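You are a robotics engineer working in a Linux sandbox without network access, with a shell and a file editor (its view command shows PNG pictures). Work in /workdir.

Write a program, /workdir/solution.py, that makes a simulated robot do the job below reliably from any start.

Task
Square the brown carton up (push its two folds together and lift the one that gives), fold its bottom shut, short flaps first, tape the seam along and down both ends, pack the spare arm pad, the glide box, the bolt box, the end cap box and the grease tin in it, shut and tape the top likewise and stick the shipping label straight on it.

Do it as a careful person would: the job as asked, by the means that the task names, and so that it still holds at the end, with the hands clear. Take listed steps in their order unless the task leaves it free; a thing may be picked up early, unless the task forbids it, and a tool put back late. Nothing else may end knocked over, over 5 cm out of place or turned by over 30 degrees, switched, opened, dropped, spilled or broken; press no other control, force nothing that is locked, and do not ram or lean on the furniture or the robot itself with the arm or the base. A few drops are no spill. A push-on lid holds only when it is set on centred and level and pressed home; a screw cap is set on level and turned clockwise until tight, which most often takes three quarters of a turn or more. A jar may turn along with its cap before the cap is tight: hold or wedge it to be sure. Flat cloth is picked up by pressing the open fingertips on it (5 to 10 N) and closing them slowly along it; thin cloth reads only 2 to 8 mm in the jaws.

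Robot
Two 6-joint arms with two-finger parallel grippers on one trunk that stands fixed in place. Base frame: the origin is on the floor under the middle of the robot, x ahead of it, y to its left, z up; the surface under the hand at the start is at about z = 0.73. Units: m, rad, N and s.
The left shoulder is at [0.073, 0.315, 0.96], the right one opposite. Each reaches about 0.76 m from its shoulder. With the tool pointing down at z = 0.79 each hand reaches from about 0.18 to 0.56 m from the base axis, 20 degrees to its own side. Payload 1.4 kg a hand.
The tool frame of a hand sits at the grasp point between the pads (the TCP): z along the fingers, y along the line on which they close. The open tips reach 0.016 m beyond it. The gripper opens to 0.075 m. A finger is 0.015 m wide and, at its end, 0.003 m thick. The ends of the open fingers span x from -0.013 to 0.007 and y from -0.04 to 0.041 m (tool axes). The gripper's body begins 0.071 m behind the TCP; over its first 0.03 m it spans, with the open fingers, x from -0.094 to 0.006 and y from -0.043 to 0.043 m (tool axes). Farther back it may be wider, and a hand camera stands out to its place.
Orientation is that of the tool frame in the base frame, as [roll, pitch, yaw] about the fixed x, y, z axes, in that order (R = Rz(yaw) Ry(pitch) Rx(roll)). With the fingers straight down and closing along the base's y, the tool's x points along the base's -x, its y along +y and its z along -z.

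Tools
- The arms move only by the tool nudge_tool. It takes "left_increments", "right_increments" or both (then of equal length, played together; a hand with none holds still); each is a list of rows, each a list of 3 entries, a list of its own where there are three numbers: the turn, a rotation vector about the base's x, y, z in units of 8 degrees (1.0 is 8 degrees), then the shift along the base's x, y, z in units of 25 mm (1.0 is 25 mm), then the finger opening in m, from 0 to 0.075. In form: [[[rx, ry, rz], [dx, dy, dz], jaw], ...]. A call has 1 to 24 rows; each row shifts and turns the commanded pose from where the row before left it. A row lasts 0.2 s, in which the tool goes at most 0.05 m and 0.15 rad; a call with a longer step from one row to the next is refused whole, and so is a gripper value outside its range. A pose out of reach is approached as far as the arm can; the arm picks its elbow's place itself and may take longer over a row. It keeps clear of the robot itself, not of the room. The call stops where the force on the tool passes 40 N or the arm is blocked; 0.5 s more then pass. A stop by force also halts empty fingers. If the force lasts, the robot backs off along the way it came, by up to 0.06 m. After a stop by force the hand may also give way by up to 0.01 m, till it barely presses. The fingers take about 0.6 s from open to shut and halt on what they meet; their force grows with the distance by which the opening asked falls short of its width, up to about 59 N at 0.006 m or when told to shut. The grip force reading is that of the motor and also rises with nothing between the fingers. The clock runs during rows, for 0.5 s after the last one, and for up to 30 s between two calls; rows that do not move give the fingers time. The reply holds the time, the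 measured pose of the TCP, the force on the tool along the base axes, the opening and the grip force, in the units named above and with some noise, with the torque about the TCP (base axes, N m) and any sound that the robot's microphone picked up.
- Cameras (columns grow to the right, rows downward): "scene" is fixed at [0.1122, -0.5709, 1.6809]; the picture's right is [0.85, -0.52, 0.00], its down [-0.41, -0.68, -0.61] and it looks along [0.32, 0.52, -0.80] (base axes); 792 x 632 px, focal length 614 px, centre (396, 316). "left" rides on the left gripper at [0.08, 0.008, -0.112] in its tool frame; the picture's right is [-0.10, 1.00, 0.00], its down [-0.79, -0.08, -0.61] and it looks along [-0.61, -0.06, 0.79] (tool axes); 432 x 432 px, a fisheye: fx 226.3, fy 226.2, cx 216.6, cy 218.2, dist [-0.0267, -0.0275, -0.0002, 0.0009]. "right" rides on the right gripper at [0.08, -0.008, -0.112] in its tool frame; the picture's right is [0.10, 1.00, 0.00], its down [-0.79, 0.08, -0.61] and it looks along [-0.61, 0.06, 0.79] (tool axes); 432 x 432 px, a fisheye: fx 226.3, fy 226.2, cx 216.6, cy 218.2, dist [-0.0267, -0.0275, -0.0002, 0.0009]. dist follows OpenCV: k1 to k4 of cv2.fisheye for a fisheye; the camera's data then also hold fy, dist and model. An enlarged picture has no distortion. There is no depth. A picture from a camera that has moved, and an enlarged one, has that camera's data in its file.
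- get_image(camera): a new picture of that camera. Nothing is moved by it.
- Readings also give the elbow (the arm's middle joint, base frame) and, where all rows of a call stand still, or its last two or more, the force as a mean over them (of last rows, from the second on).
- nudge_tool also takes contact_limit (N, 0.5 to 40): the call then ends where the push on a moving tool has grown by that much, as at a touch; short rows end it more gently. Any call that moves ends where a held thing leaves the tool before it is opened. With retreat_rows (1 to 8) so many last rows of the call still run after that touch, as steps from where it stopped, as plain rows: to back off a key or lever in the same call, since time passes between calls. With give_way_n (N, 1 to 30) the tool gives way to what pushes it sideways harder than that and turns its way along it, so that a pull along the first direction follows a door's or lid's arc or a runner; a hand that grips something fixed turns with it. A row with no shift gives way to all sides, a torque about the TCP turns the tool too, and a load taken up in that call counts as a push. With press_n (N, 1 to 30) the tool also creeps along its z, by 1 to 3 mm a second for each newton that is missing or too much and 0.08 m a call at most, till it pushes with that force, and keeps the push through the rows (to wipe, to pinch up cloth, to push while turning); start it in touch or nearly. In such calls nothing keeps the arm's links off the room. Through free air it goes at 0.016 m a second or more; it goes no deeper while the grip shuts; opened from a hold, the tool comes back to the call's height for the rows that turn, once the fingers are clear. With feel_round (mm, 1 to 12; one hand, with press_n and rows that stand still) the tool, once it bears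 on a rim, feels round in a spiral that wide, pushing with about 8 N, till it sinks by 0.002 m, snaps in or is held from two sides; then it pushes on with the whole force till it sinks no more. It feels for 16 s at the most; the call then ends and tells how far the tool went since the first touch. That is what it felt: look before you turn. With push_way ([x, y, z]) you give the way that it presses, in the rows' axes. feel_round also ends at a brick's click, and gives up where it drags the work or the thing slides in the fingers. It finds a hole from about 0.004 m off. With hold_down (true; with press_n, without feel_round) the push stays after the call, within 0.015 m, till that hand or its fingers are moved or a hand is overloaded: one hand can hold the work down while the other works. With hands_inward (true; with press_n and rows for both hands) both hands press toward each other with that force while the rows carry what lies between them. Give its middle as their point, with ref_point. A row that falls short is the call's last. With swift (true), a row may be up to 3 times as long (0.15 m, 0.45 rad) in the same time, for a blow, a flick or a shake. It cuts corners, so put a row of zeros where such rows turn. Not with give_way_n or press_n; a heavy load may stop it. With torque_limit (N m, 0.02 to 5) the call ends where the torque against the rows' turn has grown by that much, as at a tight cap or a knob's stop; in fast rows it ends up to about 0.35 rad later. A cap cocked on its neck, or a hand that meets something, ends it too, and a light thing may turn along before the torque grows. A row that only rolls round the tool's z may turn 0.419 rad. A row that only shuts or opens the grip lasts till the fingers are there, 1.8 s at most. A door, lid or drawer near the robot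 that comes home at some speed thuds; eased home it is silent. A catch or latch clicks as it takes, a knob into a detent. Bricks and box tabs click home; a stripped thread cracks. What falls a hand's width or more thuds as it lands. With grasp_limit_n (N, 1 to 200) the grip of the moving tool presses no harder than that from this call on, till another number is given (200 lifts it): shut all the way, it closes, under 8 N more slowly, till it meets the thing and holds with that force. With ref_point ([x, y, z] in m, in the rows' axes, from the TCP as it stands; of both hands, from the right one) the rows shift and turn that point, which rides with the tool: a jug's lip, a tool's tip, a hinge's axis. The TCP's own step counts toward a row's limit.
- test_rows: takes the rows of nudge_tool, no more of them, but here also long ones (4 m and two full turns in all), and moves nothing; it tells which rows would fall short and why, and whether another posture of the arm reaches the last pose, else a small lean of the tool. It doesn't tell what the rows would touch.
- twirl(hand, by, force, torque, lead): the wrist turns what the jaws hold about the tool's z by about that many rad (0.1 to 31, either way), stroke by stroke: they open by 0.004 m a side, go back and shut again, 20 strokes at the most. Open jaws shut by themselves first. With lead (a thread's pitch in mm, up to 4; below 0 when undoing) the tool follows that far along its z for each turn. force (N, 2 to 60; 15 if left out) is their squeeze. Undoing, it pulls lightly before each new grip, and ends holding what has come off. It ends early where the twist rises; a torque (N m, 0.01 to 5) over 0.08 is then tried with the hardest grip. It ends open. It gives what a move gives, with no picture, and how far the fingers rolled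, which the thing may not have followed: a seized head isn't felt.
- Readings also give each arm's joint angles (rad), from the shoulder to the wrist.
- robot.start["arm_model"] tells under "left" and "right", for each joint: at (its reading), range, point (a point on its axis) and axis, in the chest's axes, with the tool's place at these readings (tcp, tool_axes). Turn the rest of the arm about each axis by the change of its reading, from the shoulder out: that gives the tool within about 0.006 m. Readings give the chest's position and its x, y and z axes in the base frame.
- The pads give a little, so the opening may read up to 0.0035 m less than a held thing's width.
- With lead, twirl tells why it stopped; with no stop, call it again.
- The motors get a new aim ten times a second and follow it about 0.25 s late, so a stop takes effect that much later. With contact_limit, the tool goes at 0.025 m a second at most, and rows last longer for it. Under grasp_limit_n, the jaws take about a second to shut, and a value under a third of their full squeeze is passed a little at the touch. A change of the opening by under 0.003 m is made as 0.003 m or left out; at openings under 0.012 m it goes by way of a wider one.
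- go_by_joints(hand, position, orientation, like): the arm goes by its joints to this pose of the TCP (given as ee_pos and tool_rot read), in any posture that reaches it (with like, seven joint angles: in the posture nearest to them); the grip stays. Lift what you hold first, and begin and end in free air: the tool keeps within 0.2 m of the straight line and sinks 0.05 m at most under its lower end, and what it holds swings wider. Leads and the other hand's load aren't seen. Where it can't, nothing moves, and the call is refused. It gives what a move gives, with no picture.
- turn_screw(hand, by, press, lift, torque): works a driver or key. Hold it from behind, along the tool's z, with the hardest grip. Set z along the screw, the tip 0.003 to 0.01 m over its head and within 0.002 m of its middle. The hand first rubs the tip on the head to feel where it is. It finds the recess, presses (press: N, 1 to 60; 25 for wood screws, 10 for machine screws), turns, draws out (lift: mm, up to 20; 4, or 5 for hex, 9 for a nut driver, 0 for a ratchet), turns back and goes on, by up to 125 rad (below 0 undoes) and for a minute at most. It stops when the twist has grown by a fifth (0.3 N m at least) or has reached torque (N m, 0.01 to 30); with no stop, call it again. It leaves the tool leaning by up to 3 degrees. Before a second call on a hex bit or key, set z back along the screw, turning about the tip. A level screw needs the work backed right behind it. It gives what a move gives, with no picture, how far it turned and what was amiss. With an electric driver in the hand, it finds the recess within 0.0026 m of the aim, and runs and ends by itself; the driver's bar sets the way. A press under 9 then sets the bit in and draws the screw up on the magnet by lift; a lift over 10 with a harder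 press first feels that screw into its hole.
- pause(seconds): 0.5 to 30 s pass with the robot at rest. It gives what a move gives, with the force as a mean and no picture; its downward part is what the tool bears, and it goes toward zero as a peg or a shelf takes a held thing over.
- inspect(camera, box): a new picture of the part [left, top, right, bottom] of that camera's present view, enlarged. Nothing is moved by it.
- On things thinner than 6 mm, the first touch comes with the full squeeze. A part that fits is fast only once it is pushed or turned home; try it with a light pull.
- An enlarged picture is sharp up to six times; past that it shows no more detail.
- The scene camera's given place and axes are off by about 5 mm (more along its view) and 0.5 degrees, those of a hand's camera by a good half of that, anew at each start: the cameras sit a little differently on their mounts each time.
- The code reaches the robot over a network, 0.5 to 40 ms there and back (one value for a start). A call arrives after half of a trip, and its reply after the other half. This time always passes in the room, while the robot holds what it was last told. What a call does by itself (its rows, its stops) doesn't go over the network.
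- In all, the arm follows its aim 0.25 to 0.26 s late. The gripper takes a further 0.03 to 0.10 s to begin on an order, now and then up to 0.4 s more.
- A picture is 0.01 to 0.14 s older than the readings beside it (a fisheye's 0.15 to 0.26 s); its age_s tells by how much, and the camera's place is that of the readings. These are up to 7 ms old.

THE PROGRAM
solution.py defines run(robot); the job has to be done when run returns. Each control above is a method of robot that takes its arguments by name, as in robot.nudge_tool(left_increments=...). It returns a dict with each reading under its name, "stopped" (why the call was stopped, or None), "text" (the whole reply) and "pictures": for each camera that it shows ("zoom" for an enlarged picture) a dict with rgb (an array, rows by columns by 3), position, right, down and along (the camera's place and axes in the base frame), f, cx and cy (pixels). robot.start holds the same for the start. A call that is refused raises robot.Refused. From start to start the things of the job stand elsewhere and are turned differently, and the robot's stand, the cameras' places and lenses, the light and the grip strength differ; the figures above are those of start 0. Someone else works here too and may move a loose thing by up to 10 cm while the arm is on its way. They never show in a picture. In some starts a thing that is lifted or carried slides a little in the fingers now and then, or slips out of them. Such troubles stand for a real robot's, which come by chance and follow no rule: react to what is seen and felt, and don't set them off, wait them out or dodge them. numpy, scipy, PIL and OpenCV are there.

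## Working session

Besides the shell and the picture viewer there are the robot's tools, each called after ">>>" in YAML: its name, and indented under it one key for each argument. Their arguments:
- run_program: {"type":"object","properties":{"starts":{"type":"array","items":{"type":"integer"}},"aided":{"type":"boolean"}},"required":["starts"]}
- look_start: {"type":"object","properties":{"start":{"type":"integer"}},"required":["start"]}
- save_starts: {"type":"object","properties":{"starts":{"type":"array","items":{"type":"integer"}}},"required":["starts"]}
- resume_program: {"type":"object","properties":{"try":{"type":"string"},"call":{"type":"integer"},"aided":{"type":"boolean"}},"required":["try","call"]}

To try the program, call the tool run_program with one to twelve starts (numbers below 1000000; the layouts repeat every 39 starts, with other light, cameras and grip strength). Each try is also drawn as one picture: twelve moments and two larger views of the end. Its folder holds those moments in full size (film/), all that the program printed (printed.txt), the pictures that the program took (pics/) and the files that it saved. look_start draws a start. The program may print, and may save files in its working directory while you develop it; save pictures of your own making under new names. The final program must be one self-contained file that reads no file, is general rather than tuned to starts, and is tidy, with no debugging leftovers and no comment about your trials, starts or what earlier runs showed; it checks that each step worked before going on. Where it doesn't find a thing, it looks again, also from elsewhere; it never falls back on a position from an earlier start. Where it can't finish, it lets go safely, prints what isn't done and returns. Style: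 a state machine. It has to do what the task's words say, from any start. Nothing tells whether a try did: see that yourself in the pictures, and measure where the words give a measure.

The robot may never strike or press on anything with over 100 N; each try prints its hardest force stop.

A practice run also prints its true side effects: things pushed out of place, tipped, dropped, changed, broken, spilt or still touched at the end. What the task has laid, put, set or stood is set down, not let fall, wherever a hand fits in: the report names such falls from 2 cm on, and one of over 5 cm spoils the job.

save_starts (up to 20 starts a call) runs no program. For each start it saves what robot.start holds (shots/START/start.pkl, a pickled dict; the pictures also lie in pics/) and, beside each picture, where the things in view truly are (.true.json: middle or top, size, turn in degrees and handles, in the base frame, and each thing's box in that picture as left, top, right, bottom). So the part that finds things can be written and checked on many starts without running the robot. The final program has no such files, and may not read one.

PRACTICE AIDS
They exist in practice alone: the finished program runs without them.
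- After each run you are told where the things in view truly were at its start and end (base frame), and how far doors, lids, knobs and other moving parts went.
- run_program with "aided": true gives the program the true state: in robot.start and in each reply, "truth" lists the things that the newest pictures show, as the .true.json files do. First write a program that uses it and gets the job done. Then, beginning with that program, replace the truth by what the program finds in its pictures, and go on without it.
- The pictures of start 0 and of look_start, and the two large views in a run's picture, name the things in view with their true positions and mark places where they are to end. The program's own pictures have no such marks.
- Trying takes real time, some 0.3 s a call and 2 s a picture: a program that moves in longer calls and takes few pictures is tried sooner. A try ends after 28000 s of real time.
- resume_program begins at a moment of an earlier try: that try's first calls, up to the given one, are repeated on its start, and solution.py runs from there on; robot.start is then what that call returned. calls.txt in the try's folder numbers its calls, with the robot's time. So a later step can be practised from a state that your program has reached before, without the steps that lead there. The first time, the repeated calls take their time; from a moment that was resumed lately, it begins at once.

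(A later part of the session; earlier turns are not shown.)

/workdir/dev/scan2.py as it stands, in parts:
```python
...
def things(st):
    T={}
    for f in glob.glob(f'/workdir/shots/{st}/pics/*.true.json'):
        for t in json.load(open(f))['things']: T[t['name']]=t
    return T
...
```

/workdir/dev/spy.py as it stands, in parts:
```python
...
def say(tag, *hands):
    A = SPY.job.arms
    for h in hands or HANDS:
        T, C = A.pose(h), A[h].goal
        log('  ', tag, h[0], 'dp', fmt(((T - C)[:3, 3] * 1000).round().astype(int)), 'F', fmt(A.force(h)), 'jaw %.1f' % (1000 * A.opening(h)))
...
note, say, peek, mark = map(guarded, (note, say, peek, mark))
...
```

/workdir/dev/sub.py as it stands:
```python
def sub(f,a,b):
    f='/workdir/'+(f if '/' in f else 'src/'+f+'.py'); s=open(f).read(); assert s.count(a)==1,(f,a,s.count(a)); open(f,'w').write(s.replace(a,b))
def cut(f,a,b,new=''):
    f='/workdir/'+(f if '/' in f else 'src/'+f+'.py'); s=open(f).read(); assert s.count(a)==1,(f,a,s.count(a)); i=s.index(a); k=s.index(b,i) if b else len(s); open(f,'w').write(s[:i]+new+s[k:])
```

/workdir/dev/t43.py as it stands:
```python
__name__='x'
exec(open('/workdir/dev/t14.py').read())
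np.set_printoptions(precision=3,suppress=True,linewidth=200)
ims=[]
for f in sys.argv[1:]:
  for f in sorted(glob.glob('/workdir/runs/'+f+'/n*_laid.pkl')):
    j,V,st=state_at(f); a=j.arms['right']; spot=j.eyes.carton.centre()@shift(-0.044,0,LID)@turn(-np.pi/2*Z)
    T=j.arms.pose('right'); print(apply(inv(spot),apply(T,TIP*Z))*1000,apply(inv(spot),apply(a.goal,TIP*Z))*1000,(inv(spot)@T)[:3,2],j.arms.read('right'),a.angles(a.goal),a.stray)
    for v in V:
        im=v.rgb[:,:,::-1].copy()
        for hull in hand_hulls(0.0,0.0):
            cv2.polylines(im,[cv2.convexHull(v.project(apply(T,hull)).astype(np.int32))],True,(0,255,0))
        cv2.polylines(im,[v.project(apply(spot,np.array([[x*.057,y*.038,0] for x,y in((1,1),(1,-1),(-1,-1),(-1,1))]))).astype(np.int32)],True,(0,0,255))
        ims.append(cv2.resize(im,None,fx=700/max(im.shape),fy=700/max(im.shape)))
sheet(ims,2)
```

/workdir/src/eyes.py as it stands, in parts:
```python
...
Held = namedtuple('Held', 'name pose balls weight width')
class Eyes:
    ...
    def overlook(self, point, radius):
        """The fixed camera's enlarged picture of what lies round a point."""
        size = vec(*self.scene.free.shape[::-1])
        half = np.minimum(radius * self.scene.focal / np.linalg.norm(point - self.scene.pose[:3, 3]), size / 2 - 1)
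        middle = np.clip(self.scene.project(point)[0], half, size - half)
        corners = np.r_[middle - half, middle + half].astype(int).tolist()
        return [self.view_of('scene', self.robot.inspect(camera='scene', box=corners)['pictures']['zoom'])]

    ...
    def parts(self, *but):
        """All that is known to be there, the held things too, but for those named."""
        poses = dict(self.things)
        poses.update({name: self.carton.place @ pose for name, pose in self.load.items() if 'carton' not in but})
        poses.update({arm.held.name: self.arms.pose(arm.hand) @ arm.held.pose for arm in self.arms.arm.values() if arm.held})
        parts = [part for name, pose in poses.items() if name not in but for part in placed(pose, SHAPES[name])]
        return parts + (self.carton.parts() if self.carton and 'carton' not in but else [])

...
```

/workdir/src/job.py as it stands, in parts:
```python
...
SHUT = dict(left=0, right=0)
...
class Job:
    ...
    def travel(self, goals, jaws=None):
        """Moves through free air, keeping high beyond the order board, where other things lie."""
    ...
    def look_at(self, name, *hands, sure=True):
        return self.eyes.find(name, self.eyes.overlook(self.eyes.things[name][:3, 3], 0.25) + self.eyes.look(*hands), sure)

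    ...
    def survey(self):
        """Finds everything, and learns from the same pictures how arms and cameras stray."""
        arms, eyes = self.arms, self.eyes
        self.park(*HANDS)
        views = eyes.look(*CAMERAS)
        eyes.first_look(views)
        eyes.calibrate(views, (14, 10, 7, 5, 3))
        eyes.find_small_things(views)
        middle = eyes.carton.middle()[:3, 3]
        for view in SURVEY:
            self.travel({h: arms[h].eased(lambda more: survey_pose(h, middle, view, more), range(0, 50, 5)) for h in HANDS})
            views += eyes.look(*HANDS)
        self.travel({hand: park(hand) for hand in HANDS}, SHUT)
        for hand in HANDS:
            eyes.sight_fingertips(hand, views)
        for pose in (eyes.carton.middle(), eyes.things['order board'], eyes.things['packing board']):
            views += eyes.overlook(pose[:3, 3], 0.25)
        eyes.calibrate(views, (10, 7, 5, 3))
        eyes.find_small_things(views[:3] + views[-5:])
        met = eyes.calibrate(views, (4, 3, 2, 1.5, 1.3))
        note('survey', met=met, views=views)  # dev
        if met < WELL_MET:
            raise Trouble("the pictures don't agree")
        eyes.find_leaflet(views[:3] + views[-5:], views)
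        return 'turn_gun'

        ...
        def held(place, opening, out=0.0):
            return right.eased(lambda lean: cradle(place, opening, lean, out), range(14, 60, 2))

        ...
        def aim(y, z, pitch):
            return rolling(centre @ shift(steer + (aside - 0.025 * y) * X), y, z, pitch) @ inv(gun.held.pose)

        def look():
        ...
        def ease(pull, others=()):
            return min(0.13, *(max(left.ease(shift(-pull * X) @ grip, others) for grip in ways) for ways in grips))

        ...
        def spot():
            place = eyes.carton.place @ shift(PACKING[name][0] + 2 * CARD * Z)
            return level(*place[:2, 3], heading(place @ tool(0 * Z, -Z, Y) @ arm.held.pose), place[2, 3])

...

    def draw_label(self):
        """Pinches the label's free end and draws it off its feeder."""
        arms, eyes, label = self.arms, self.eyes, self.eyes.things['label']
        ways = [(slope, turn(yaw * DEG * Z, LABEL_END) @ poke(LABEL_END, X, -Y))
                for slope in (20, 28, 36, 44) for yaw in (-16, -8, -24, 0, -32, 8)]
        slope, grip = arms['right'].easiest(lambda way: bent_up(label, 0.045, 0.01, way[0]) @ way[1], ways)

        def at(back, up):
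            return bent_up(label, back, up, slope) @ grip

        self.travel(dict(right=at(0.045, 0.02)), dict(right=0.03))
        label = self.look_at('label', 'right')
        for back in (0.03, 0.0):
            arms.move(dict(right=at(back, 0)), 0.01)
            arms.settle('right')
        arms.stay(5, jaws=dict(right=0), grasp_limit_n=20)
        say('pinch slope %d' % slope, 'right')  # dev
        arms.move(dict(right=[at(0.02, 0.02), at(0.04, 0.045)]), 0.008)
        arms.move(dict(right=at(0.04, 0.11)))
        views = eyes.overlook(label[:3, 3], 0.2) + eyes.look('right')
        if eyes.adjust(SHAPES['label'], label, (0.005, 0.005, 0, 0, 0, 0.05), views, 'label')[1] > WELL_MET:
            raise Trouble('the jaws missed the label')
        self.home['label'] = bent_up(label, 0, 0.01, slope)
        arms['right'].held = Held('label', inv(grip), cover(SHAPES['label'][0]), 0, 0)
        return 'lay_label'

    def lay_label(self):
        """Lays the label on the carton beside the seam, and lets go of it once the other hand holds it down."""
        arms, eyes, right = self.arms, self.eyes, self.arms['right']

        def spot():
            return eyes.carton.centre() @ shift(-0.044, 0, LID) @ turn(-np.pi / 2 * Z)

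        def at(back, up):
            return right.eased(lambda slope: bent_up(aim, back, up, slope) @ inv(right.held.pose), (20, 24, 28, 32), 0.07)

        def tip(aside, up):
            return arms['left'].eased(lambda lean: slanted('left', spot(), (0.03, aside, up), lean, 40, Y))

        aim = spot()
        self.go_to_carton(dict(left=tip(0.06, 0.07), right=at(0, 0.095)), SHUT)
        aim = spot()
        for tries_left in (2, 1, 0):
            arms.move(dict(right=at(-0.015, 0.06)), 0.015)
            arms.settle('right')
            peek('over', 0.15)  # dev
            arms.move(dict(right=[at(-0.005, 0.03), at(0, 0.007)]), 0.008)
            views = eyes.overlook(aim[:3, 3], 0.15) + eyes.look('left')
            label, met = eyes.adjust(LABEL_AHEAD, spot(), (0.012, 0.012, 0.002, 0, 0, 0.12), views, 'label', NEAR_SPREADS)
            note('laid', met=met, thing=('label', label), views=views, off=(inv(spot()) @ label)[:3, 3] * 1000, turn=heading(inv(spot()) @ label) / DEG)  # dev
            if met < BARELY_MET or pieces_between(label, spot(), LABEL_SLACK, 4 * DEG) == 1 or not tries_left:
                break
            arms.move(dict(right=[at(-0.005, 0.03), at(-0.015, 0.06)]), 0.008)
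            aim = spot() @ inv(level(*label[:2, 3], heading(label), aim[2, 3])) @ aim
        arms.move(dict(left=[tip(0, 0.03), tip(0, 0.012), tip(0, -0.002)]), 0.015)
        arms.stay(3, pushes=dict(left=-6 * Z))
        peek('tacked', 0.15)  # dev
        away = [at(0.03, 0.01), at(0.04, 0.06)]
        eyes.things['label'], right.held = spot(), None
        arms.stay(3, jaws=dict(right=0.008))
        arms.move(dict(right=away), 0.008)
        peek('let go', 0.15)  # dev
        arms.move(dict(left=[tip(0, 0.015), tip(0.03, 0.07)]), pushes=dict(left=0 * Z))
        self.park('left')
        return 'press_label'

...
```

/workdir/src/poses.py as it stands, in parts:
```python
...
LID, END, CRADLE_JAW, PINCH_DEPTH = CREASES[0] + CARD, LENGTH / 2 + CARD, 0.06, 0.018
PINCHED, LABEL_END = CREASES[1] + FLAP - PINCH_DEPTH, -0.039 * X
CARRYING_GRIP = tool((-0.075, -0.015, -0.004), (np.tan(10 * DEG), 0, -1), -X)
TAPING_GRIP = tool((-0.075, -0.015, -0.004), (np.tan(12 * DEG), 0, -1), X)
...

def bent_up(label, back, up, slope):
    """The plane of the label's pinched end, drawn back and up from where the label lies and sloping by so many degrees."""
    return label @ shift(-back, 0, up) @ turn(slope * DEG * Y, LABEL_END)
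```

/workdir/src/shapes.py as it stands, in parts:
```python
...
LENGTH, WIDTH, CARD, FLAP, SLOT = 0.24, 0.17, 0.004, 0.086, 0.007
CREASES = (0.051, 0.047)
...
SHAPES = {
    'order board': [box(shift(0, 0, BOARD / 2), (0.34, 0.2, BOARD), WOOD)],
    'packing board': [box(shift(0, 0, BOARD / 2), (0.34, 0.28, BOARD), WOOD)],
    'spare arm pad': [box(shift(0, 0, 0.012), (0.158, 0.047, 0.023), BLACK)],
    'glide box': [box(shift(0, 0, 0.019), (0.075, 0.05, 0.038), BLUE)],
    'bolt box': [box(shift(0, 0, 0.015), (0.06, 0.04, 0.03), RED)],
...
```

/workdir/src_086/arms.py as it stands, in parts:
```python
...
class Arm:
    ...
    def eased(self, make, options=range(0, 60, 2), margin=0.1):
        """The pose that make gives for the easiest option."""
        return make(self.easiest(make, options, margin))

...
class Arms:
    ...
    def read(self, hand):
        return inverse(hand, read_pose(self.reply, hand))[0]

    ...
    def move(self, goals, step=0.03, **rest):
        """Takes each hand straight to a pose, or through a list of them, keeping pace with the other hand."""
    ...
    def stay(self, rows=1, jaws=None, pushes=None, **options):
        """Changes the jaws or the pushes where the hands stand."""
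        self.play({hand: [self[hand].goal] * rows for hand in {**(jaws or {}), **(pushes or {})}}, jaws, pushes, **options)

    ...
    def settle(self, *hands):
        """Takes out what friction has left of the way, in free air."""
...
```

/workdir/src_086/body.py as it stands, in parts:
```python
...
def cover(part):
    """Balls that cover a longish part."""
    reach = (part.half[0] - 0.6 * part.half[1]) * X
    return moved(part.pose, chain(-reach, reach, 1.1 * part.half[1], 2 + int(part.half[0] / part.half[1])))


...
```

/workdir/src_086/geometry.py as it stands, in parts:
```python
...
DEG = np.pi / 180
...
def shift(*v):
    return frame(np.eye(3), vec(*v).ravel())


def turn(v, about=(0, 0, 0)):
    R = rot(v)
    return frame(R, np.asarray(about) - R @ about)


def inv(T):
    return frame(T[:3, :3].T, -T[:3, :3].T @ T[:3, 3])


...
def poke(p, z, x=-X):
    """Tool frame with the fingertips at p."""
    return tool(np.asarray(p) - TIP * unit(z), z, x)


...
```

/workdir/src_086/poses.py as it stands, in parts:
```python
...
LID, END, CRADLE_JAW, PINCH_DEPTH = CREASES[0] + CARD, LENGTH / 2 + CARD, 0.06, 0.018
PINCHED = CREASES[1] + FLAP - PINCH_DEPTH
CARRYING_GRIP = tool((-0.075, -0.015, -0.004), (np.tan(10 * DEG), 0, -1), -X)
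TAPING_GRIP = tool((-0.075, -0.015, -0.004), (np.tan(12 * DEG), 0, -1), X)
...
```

```bash
cd /workdir; cat > /tmp/e.py <<'E'
exec(open('/workdir/dev/sub.py').read())
cut('poses','def bent_up(label, back, up, slope):',None,'''def on_label(label, back, up, slope):
    """Jaws round the label's near end, which they bend up by so many degrees, and drawn back and up with it."""
    return label @ shift(-0.019 - back, 0, up) @ turn(slope * DEG * Y) @ poke(-0.02 * X, (1, 0.14, 0), Y)
''')
sub('poses',"PINCHED, LABEL_END = CREASES[1] + FLAP - PINCH_DEPTH, -0.039 * X\n","PINCHED = CREASES[1] + FLAP - PINCH_DEPTH\n")
cut('job','    def draw_label(self):','        views = eyes.overlook(label[:3, 3], 0.2)','''    def draw_label(self):
        """Pinches the label's free end and draws it off its feeder."""
        arms, eyes, label = self.arms, self.eyes, self.eyes.things['label']
        slope = max((20, 28, 36, 44), key=lambda slope: min(0.1, *(
            arms['right'].ease(on_label(label, back, -0.01, slope), eyes.parts('label')) for back in (0, 0.045))))

        def at(back, up):
            return on_label(label, back, up, slope)

        self.travel(dict(right=at(0.045, 0.015)), dict(right=0.03))
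        label = self.look_at('label', 'right')
        for back in (0.03, 0.0):
            arms.move(dict(right=at(back, -0.02 * np.sin(slope * DEG))), 0.01)
            arms.settle('right')
        arms.stay(5, jaws=dict(right=0), grasp_limit_n=20)
        say('pinch slope %d' % slope, 'right')  # dev
        arms.move(dict(right=[at(0.02, 0.012), at(0.04, 0.035)]), 0.008)
        arms.move(dict(right=at(0.04, 0.1)))
''')
sub('job','''        self.home['label'] = bent_up(label, 0, 0.01, slope)
        arms['right'].held = Held('label', inv(grip), cover(SHAPES['label'][0]), 0, 0)
''','''        arms['right'].held = held = Held('label', inv(on_label(np.eye(4), 0, 0, 0)), cover(SHAPES['label'][0]), 0, 0)
        self.home['label'] = at(0, 0) @ held.pose
''')
sub('job',"            return right.eased(lambda slope: bent_up(aim, back, up, slope) @ inv(right.held.pose), (20, 24, 28, 32), 0.07)\n","            return on_label(aim, back, up, 28)\n")
sub('job',"arms, eyes, right = self.arms, self.eyes, self.arms['right']\n\n        def spot():","arms, eyes = self.arms, self.eyes\n\n        def spot():")
sub('job',"right=at(0, 0.095)), SHUT)","right=at(0, 0.085)), SHUT)")
sub('job',"arms.move(dict(right=at(-0.015, 0.06)), 0.015)","arms.move(dict(right=at(-0.018, 0.06)), 0.015)")
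sub('job',"[at(-0.005, 0.03), at(0, 0.007)]","[at(-0.006, 0.03), at(0, 0.001)]")
sub('job',"[at(-0.005, 0.03), at(-0.015, 0.06)]","[at(-0.006, 0.03), at(-0.018, 0.06)]")
sub('job','''        away = [at(0.03, 0.01), at(0.04, 0.06)]
        eyes.things['label'], right.held = spot(), None
''','''        eyes.things['label'], arms['right'].held = spot(), None
''')
sub('job',"arms.move(dict(right=away), 0.008)","arms.move(dict(right=[at(0.03, 0.003), at(0.04, 0.05)]), 0.008)")
sub('job',"            views = eyes.overlook(aim[:3, 3], 0.15) + eyes.look('left')\n","            say('down', 'right')  # dev\n            views = eyes.overlook(aim[:3, 3], 0.15) + eyes.look('left')\n")
E
python3 /tmp/e.py; sed -n '/def draw_label/,/def press_label/p' src/job.py | grep -v "# dev"; python3 dev/build.py resume=086_start51:label "STATE=dict(STATE,state='draw_label')" LABEL_SLACK=0.0001
```

```text
    def draw_label(self):
        """Pinches the label's free end and draws it off its feeder."""
        arms, eyes, label = self.arms, self.eyes, self.eyes.things['label']
        slope = max((20, 28, 36, 44), key=lambda slope: min(0.1, *(
            arms['right'].ease(on_label(label, back, -0.01, slope), eyes.parts('label')) for back in (0, 0.045))))

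        def at(back, up):
            return on_label(label, back, up, slope)

        self.travel(dict(right=at(0.045, 0.015)), dict(right=0.03))
        label = self.look_at('label', 'right')
        for back in (0.03, 0.0):
            arms.move(dict(right=at(back, -0.02 * np.sin(slope * DEG))), 0.01)
            arms.settle('right')
        arms.stay(5, jaws=dict(right=0), grasp_limit_n=20)
        arms.move(dict(right=[at(0.02, 0.012), at(0.04, 0.035)]), 0.008)
        arms.move(dict(right=at(0.04, 0.1)))
        views = eyes.overlook(label[:3, 3], 0.2) + eyes.look('right')
        if eyes.adjust(SHAPES['label'], label, (0.005, 0.005, 0, 0, 0, 0.05), views, 'label')[1] > WELL_MET:
            raise Trouble('the jaws missed the label')
        arms['right'].held = held = Held('label', inv(on_label(np.eye(4), 0, 0, 0)), cover(SHAPES['label'][0]), 0, 0)
        self.home['label'] = at(0, 0) @ held.pose
        return 'lay_label'

    def lay_label(self):
        """Lays the label on the carton beside the seam, and lets go of it once the other hand holds it down."""
        arms, eyes = self.arms, self.eyes

        def spot():
            return eyes.carton.centre() @ shift(-0.044, 0, LID) @ turn(-np.pi / 2 * Z)

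        def at(back, up):
            return on_label(aim, back, up, 28)

        def tip(aside, up):
            return arms['left'].eased(lambda lean: slanted('left', spot(), (0.03, aside, up), lean, 40, Y))

        aim = spot()
        self.go_to_carton(dict(left=tip(0.06, 0.07), right=at(0, 0.085)), SHUT)
        aim = spot()
        for tries_left in (2, 1, 0):
            arms.move(dict(right=at(-0.018, 0.06)), 0.015)
            arms.settle('right')
            arms.move(dict(right=[at(-0.006, 0.03), at(0, 0.001)]), 0.008)
            views = eyes.overlook(aim[:3, 3], 0.15) + eyes.look('left')
            label, met = eyes.adjust(LABEL_AHEAD, spot(), (0.012, 0.012, 0.002, 0, 0, 0.12), views, 'label', NEAR_SPREADS)
            if met < BARELY_MET or pieces_between(label, spot(), LABEL_SLACK, 4 * DEG) == 1 or not tries_left:
                break
            arms.move(dict(right=[at(-0.006, 0.03), at(-0.018, 0.06)]), 0.008)
            aim = spot() @ inv(level(*label[:2, 3], heading(label), aim[2, 3])) @ aim
        arms.move(dict(left=[tip(0, 0.03), tip(0, 0.012), tip(0, -0.002)]), 0.015)
        arms.stay(3, pushes=dict(left=-6 * Z))
        eyes.things['label'], arms['right'].held = spot(), None
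        arms.stay(3, jaws=dict(right=0.008))
        arms.move(dict(right=[at(0.03, 0.003), at(0.04, 0.05)]), 0.008)
        arms.move(dict(left=[tip(0, 0.015), tip(0.03, 0.07)]), pushes=dict(left=0 * Z))
        self.park('left')
        return 'press_label'

    def press_label(self):
resume 086_start51 call 814
```

>>> resume_program:
  try: "086_start51"
  call: 814
  aided: true

```text
start 51: the program ran to its end; ended at 1189 s after 65 calls; force stops 0; side effects: none; picture: runs/090_start51/film.png
truly, at the start (base frame, m): brown carton middle [0.377, -0.034, 0.732], turned -86.0 degrees; spare arm pad middle [0.523, 0.229, 0.754], turned -98.0 degrees; brown carton inside top [0.333, -0.037, 0.818], turned -86.0 degrees; glide box middle [0.321, 0.297, 0.761], turned -98.0 degrees; bolt box middle [0.415, 0.29, 0.757], turned -98.0 degrees; end cap box middle [0.308, 0.203, 0.759], turned -8.0 degrees; grease tin middle [0.413, 0.194, 0.757], turned -98.0 degrees; shipping label middle [0.488, -0.537, 0.817], turned -83.0 degrees; brown carton front bottom flap middle [0.284, -0.041, 0.732], turned to 0.0 degrees (shut 90.0, open 0.0); brown carton left bottom flap middle [0.285, -0.006, 0.739], turned to 0.0 degrees (shut 90.0, open 0.0); brown carton back bottom flap middle [0.296, -0.21, 0.742], turned to 0.0 degrees (shut 90.0, open 0.0); brown carton left wall middle [0.374, 0.001, 0.739], turned to 2.0 degrees (shut 90.0, open 0.0); brown carton back wall middle [0.39, -0.203, 0.742], turned to 178.0 degrees (shut 90.0, open 0.0); brown carton right bottom flap middle [0.303, -0.245, 0.735], turned to -0.0 degrees (shut 90.0, open 0.0); brown carton right wall middle [0.392, -0.239, 0.735], turned to 2.0 degrees (shut 90.0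, open 0.0); brown carton front top flap middle [0.471, -0.027, 0.732], turned to 0.0 degrees (shut 90.0, open 0.0)
truly, at the end (base frame, m): brown carton middle [0.464, -0.15, 0.782], turned -180.0 degrees; shipping label middle [0.483, -0.103, 0.835], turned -90.0 degrees; red tape gun middle [0.452, -0.389, 0.771], turned 3.0 degrees; teal work t-shirt middle [0.427, 0.573, 0.774], its own corners (two of the hem, then the upper outer ends) [[0.333, 0.564, 0.734], [0.437, 0.592, 0.732], [0.346, 0.444, 0.742], [0.358, 0.632, 0.731]], the middle of its top edge [0.537, 0.54, 0.734], 12% lying open; packing board middle [0.466, -0.471, 0.736], turned -84.0 degrees; label feeder middle [0.514, -0.536, 0.779], turned -84.0 degrees; order board middle [0.429, 0.242, 0.736], turned -98.0 degrees; brown carton front top flap middle [0.464, -0.107, 0.833], turned to 90.3 degrees (shut 90.0, open 0.0); brown carton right top flap middle [0.383, -0.063, 0.826], turned to 93.8 degrees (shut 90.0, open 0.0); brown carton right wall middle [0.34, -0.064, 0.782], turned to 88.9 degrees (shut 90.0, open 0.0); brown carton front bottom flap middle [0.464, -0.107, 0.732], turned to 90.0 degrees (shut 90.0, open 0.0)
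truly, parts that move: brown carton front bottom flap turns from 90 (shut) to 0 (open) degrees: 0 at the start, 0 to 90 on the way, 90 at the end; brown carton left bottom flap turns from 90 (shut) to 0 (open) degrees: 0 at the start, 0 to 0 on the way, 0 at the end; brown carton back bottom flap turns from 90 (shut) to 0 (open) degrees: 0 at the start, 0 to 0 on the way, 0 at the end; brown carton left wall turns from 90 (shut) to 0 (open) degrees: 2 at the start, 2 to 88.9 on the way, 88.9 at the end; brown carton back wall turns from 90 (shut) to 0 (open) degrees: 178 at the start, 91.1 to 178 on the way, 91.1 at the end; brown carton right bottom flap turns from 90 (shut) to 0 (open) degrees: -0 at the start, -0 to 89.7 on the way, 89.7 at the end; brown carton right wall turns from 90 (shut) to 0 (open) degrees: 2 at the start, 2 to 88.9 on the way, 88.9 at the end; brown carton front top flap turns from 90 (shut) to 0 (open) degrees: 0 at the start, 0 to 90.3 on the way, 90.3 at the end
The job is done.
```

```bash
cd /workdir; cut -c1-200 runs/090_start51/log.txt; python3 dev/t43.py 090_start51 | cut -c1-90
```

```text
817 find met [0.77] label at 0.485 -0.541 0.817 6 err -1.6 0.6 0.5 mm -0.0 deg
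824    pinch slope 20 r dp [0 3 6] F [ 0.4 -0.6 -0.8] jaw 0.4
828 == lay_label t=1118
832 carton met [0.46] at 0.480 -0.055 92 open 91 flaps 92/90/93/90 err [1.8 6.5 0.8] -0.1 tilt -0 open 88.9 bot 90/90/90/90 top 90/92/90/94
836    over T[0.478 -0.061 0.782] a[0.00 0.00 1.00] b-88 tilt -0 open 88.9 bot 90/90/90/90 top 90/91/90/94 F [0 1 1] [ 1 1 -1]
837    down r dp [ 0 -1 2] F [ 1.2 0.8 -0.7] jaw 0.4
839 laid met 0.29 off [ 1.9 -7.6 0.3] turn -0.04 label at 0.483 -0.106 0.838 2 err 0.5 3.5 -8.7 mm 1.0 deg
844    over T[0.469 -0.063 0.782] a[-0.00 0.00 1.00] b-89 tilt -0 open 88.9 bot 90/90/90/90 top 90/91/90/94 F [0 1 1] [1 0 0]
845    down r dp [-1 1 1] F [ 2.7 1.1 -1.7] jaw 0.4
847 laid met 0.27 off [-1.3 0.6 -0.2] turn 0.07 label at 0.480 -0.098 0.838 2 err 0.0 3.6 -9.2 mm 1.1 deg
852    over T[0.459 -0.066 0.782] a[0.00 0.00 1.00] b-89 tilt -0 open 88.9 bot 90/90/90/90 top 90/91/90/94 F [0 1 1] [1 0 0]
853    down r dp [ 0 -2 2] F [ 1.9 1.3 -0.9] jaw 0.4
855 laid met 0.26 off [ 1. -3.1 0.1] turn -0.44 label at 0.482 -0.102 0.838 2 err 0.5 3.0 -8.9 mm 1.6 deg
858    tacked T[0.459 -0.066 0.782] a[0.00 0.00 1.00] b-89 tilt -0 open 88.9 bot 90/90/90/90 top 90/91/90/94 F [ 0 0 -7] [ 3 2 -2]
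861    let go T[0.459 -0.066 0.782] a[0.00 0.00 1.00] b-90 tilt -0 open 88.9 bot 90/90/90/90 top 90/91/90/94 F [ 0 0 -7] [ 1 1 -1]
863 == press_label t=1165
866 find met [0.29 0.29] label at 0.481 -0.101 0.838 0 err 0.8 4.9 2.8 mm 0.2 deg
879 carton met [0.70] at 0.459 -0.064 90 open 91 flaps 92/90/93/90 err [0.1 1.9 0.6] -0.2 tilt 0 open 88.9 bot 90/90/90/90 top 90/91/90/94
879 == None t=1189 rss 167
[-36.596  -0.61   12.573] [-36.659   0.     10.389] [ 0.876  0.141 -0.461] [ 0.504  0.35  
[-39.843   8.26   11.396] [-38.55    7.614  10.389] [ 0.876  0.141 -0.462] [ 0.54   0.357 
[-37.421   5.228  12.371] [-37.225   7.079  10.389] [ 0.876  0.132 -0.464] [ 0.532  0.349 
```

View /workdir/view/m.png

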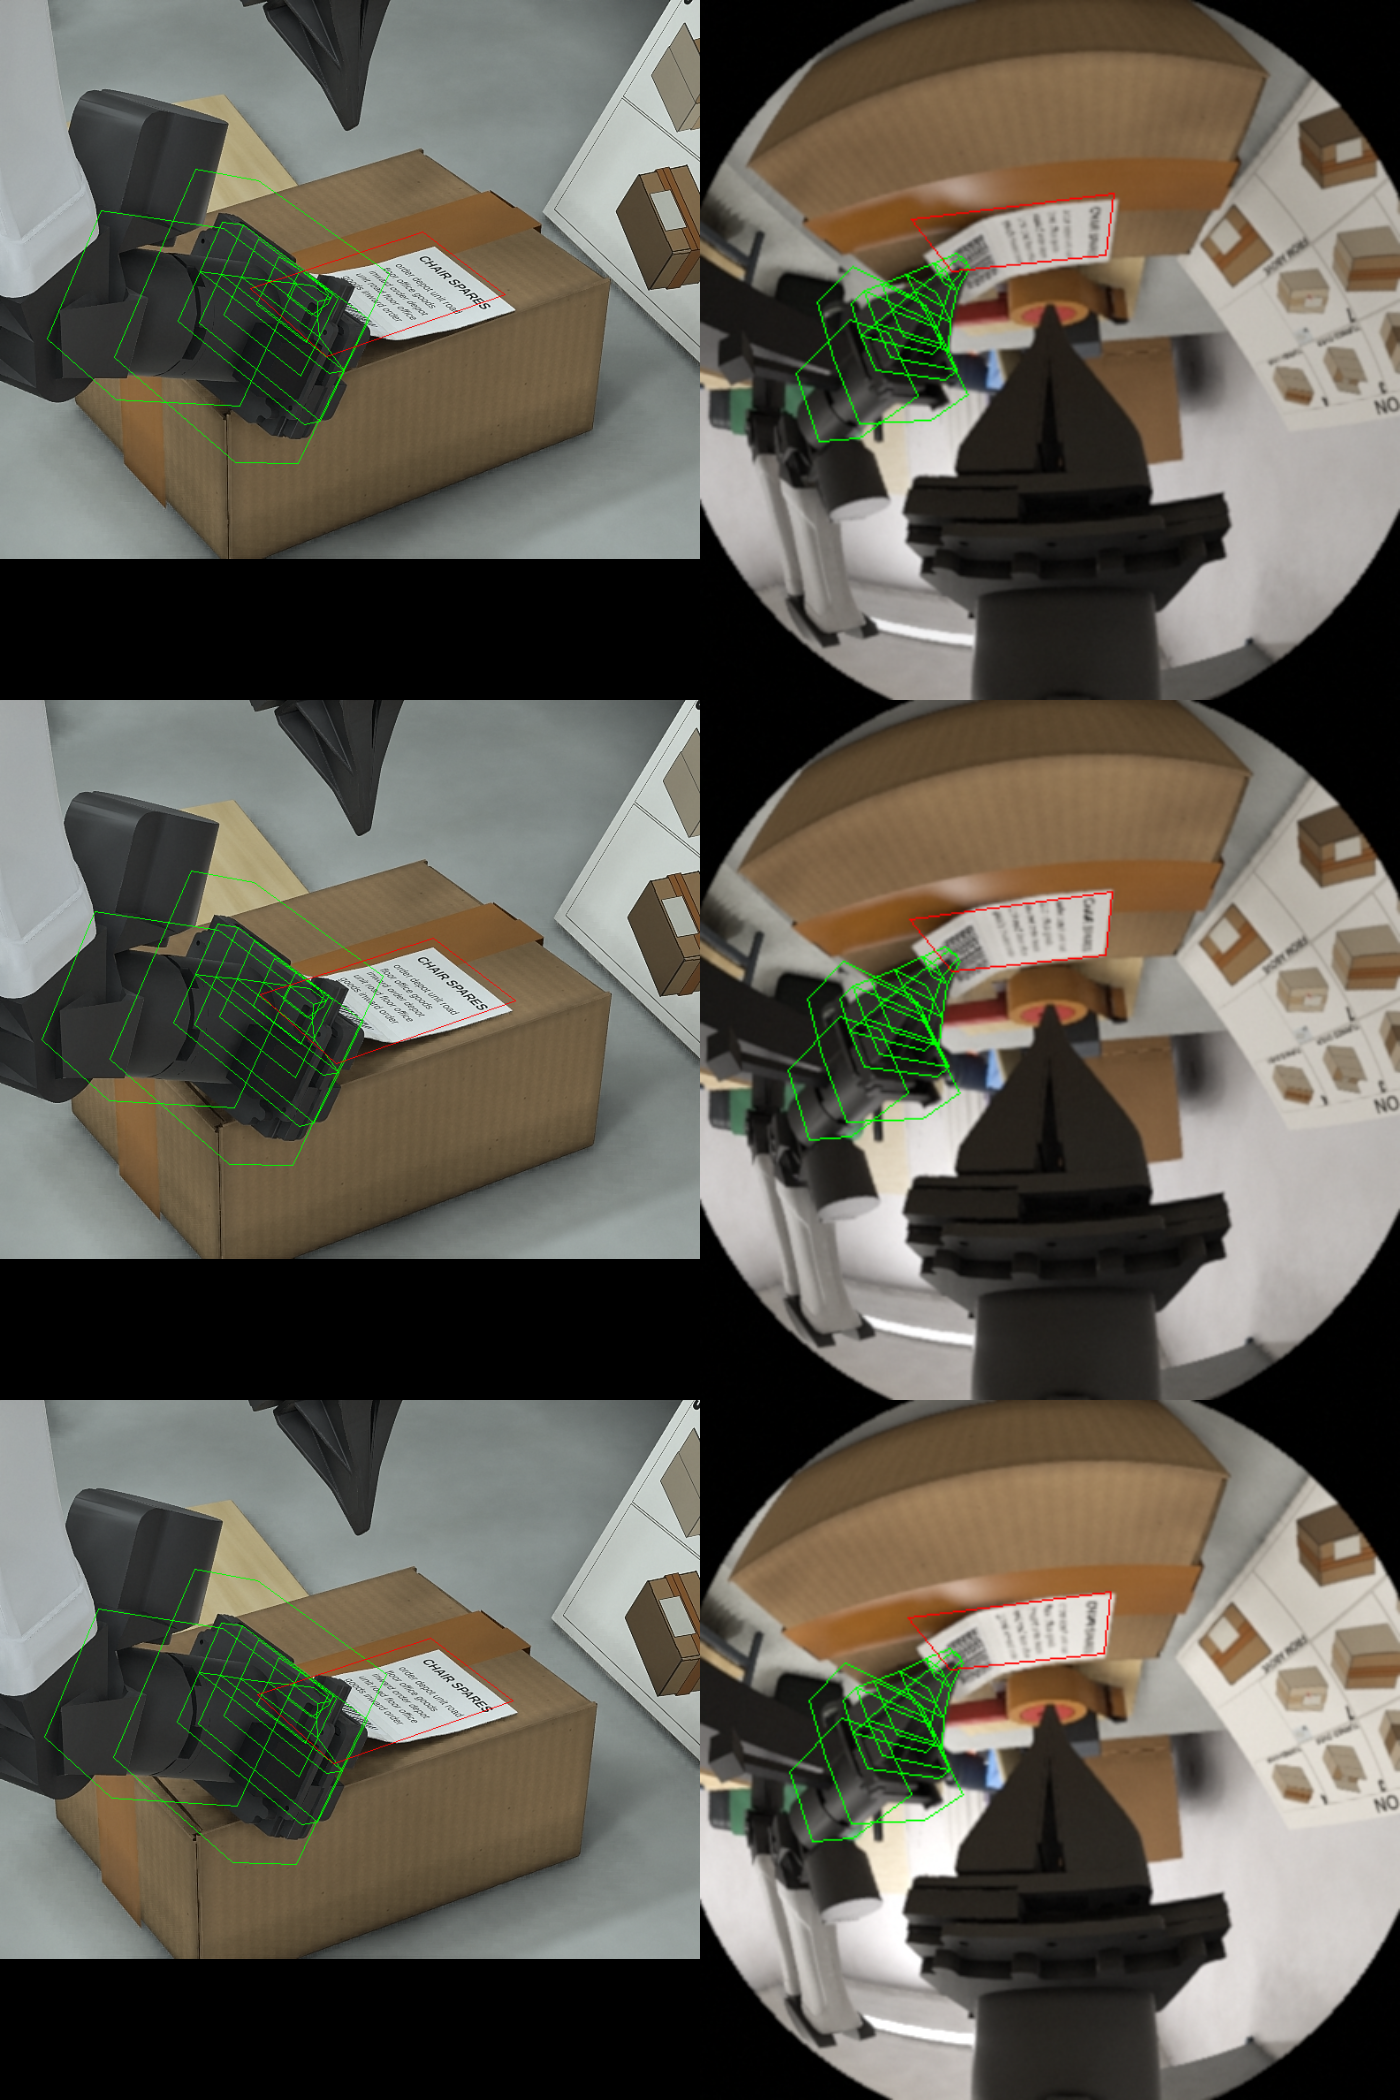

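```bash
cd /workdir; wc -l src/*.py; grep -n "# dev" src/*.py | cut -c1-170 | head -60
```

```text
   323 src/arms.py
    57 src/body.py
   252 src/eyes.py
   121 src/geometry.py
     6 src/head.py
   984 src/job.py
   122 src/poses.py
   118 src/shapes.py
   262 src/vision.py
  2245 total
src/eyes.py:112:        note('leaflet', met=met, at=list(pose[:2, 3]), turn=heading(pose) / DEG)  # dev
src/eyes.py:180:        note('carton', met=[m for _, m in found], carton=carton, views=views)  # dev
src/eyes.py:194:        note('lean', met=[m for _, m in found], leans=[np.arccos(p[2, 2]) / DEG for p, _ in found], best=np.arccos(pose[2, 2]) / DEG, at=(inv(pivot) @ pos
src/eyes.py:231:        note('find', met=[m for _, m in found], thing=(name, pose), views=views)  # dev
src/eyes.py:249:        note('held', met=[m for _, m in found], thing=(held.name, moved_tool @ held.pose), views=views, moved=(inv(tool_pose) @ moved_tool)[:3, 3] * 1000,
src/job.py:7:LABEL_SLACK = 0.012  # dev
src/job.py:8:SWUNG = 33  # dev
src/job.py:174:        say('down', hand)  # dev
src/job.py:180:        say('grip', hand)  # dev
src/job.py:195:        say('set', hand)  # dev
src/job.py:228:            note('  haul', lag=((lags() - at_rest) * 1000).round()[:, :2].ravel(), pull=pulls[:, :2].ravel())  # dev
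src/job.py:331:        note('survey', met=met, views=views)  # dev
src/job.py:394:            note('clamp', left=at('left') * 1000, right=at('right') * 1000, floor=floor * 1000, over=(at('right')[2] - floor) * 1000, span=(at('left') - at
src/job.py:410:            peek('f%d nearer %.1f' % (force, nearer * 1000))  # dev
src/job.py:415:        peek('gave nearer %.1f' % (nearer * 1000))  # dev
src/job.py:419:            peek('upright')  # dev
src/job.py:444:        peek('ninety')  # dev
src/job.py:456:        peek('shifted')  # dev
src/job.py:459:        peek('alone')  # dev
src/job.py:461:        peek('114')  # dev
src/job.py:463:        peek('over')  # dev
src/job.py:492:            say('carried')  # dev
src/job.py:493:            peek('carried')  # dev
src/job.py:498:        say('pinch')  # dev
src/job.py:524:            peek('stroke %d %d tips %.0f %.0f reach %.0f %.0f' % (*b[:, 0], *angle, *reach * 1000)) if b[:, 2].min() > 2 else 0  # dev
src/job.py:550:            peek('bend %.0f %.0f' % tuple(reached))  # dev
src/job.py:556:        peek('held')  # dev
src/job.py:617:                note('  roll', to=(round(y * 1000), round(z * 1000)), off=(off * 1000).round().astype(int), steer=(steer * 1000).round().astype(int), F=cen
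src/job.py:618:                true_roller(centre)  # dev
src/job.py:658:        note('taped', near=near, seam=seam, far=far)  # dev
src/job.py:697:        say('up')  # dev
src/job.py:698:        peek('up')  # dev
src/job.py:701:        say('down')  # dev
src/job.py:769:        note('packed', met=met, thing=(name, pose))  # dev
src/job.py:822:        say('pinch slope %d' % slope, 'right')  # dev
src/job.py:851:            peek('over', 0.15)  # dev
src/job.py:853:            say('down', 'right')  # dev
src/job.py:856:            note('laid', met=met, thing=('label', label), views=views, off=(inv(spot()) @ label)[:3, 3] * 1000, turn=heading(inv(spot()) @ label) / DEG)  #
src/job.py:863:        peek('tacked', 0.15)  # dev
src/job.py:867:        peek('let go', 0.15)  # dev
src/job.py:970:    job, state = spy(job, state)  # dev
src/job.py:977:            peek('TROUBLE %s %s' % (state, trouble))  # dev
src/job.py:982:        state = mark(state)  # dev
```

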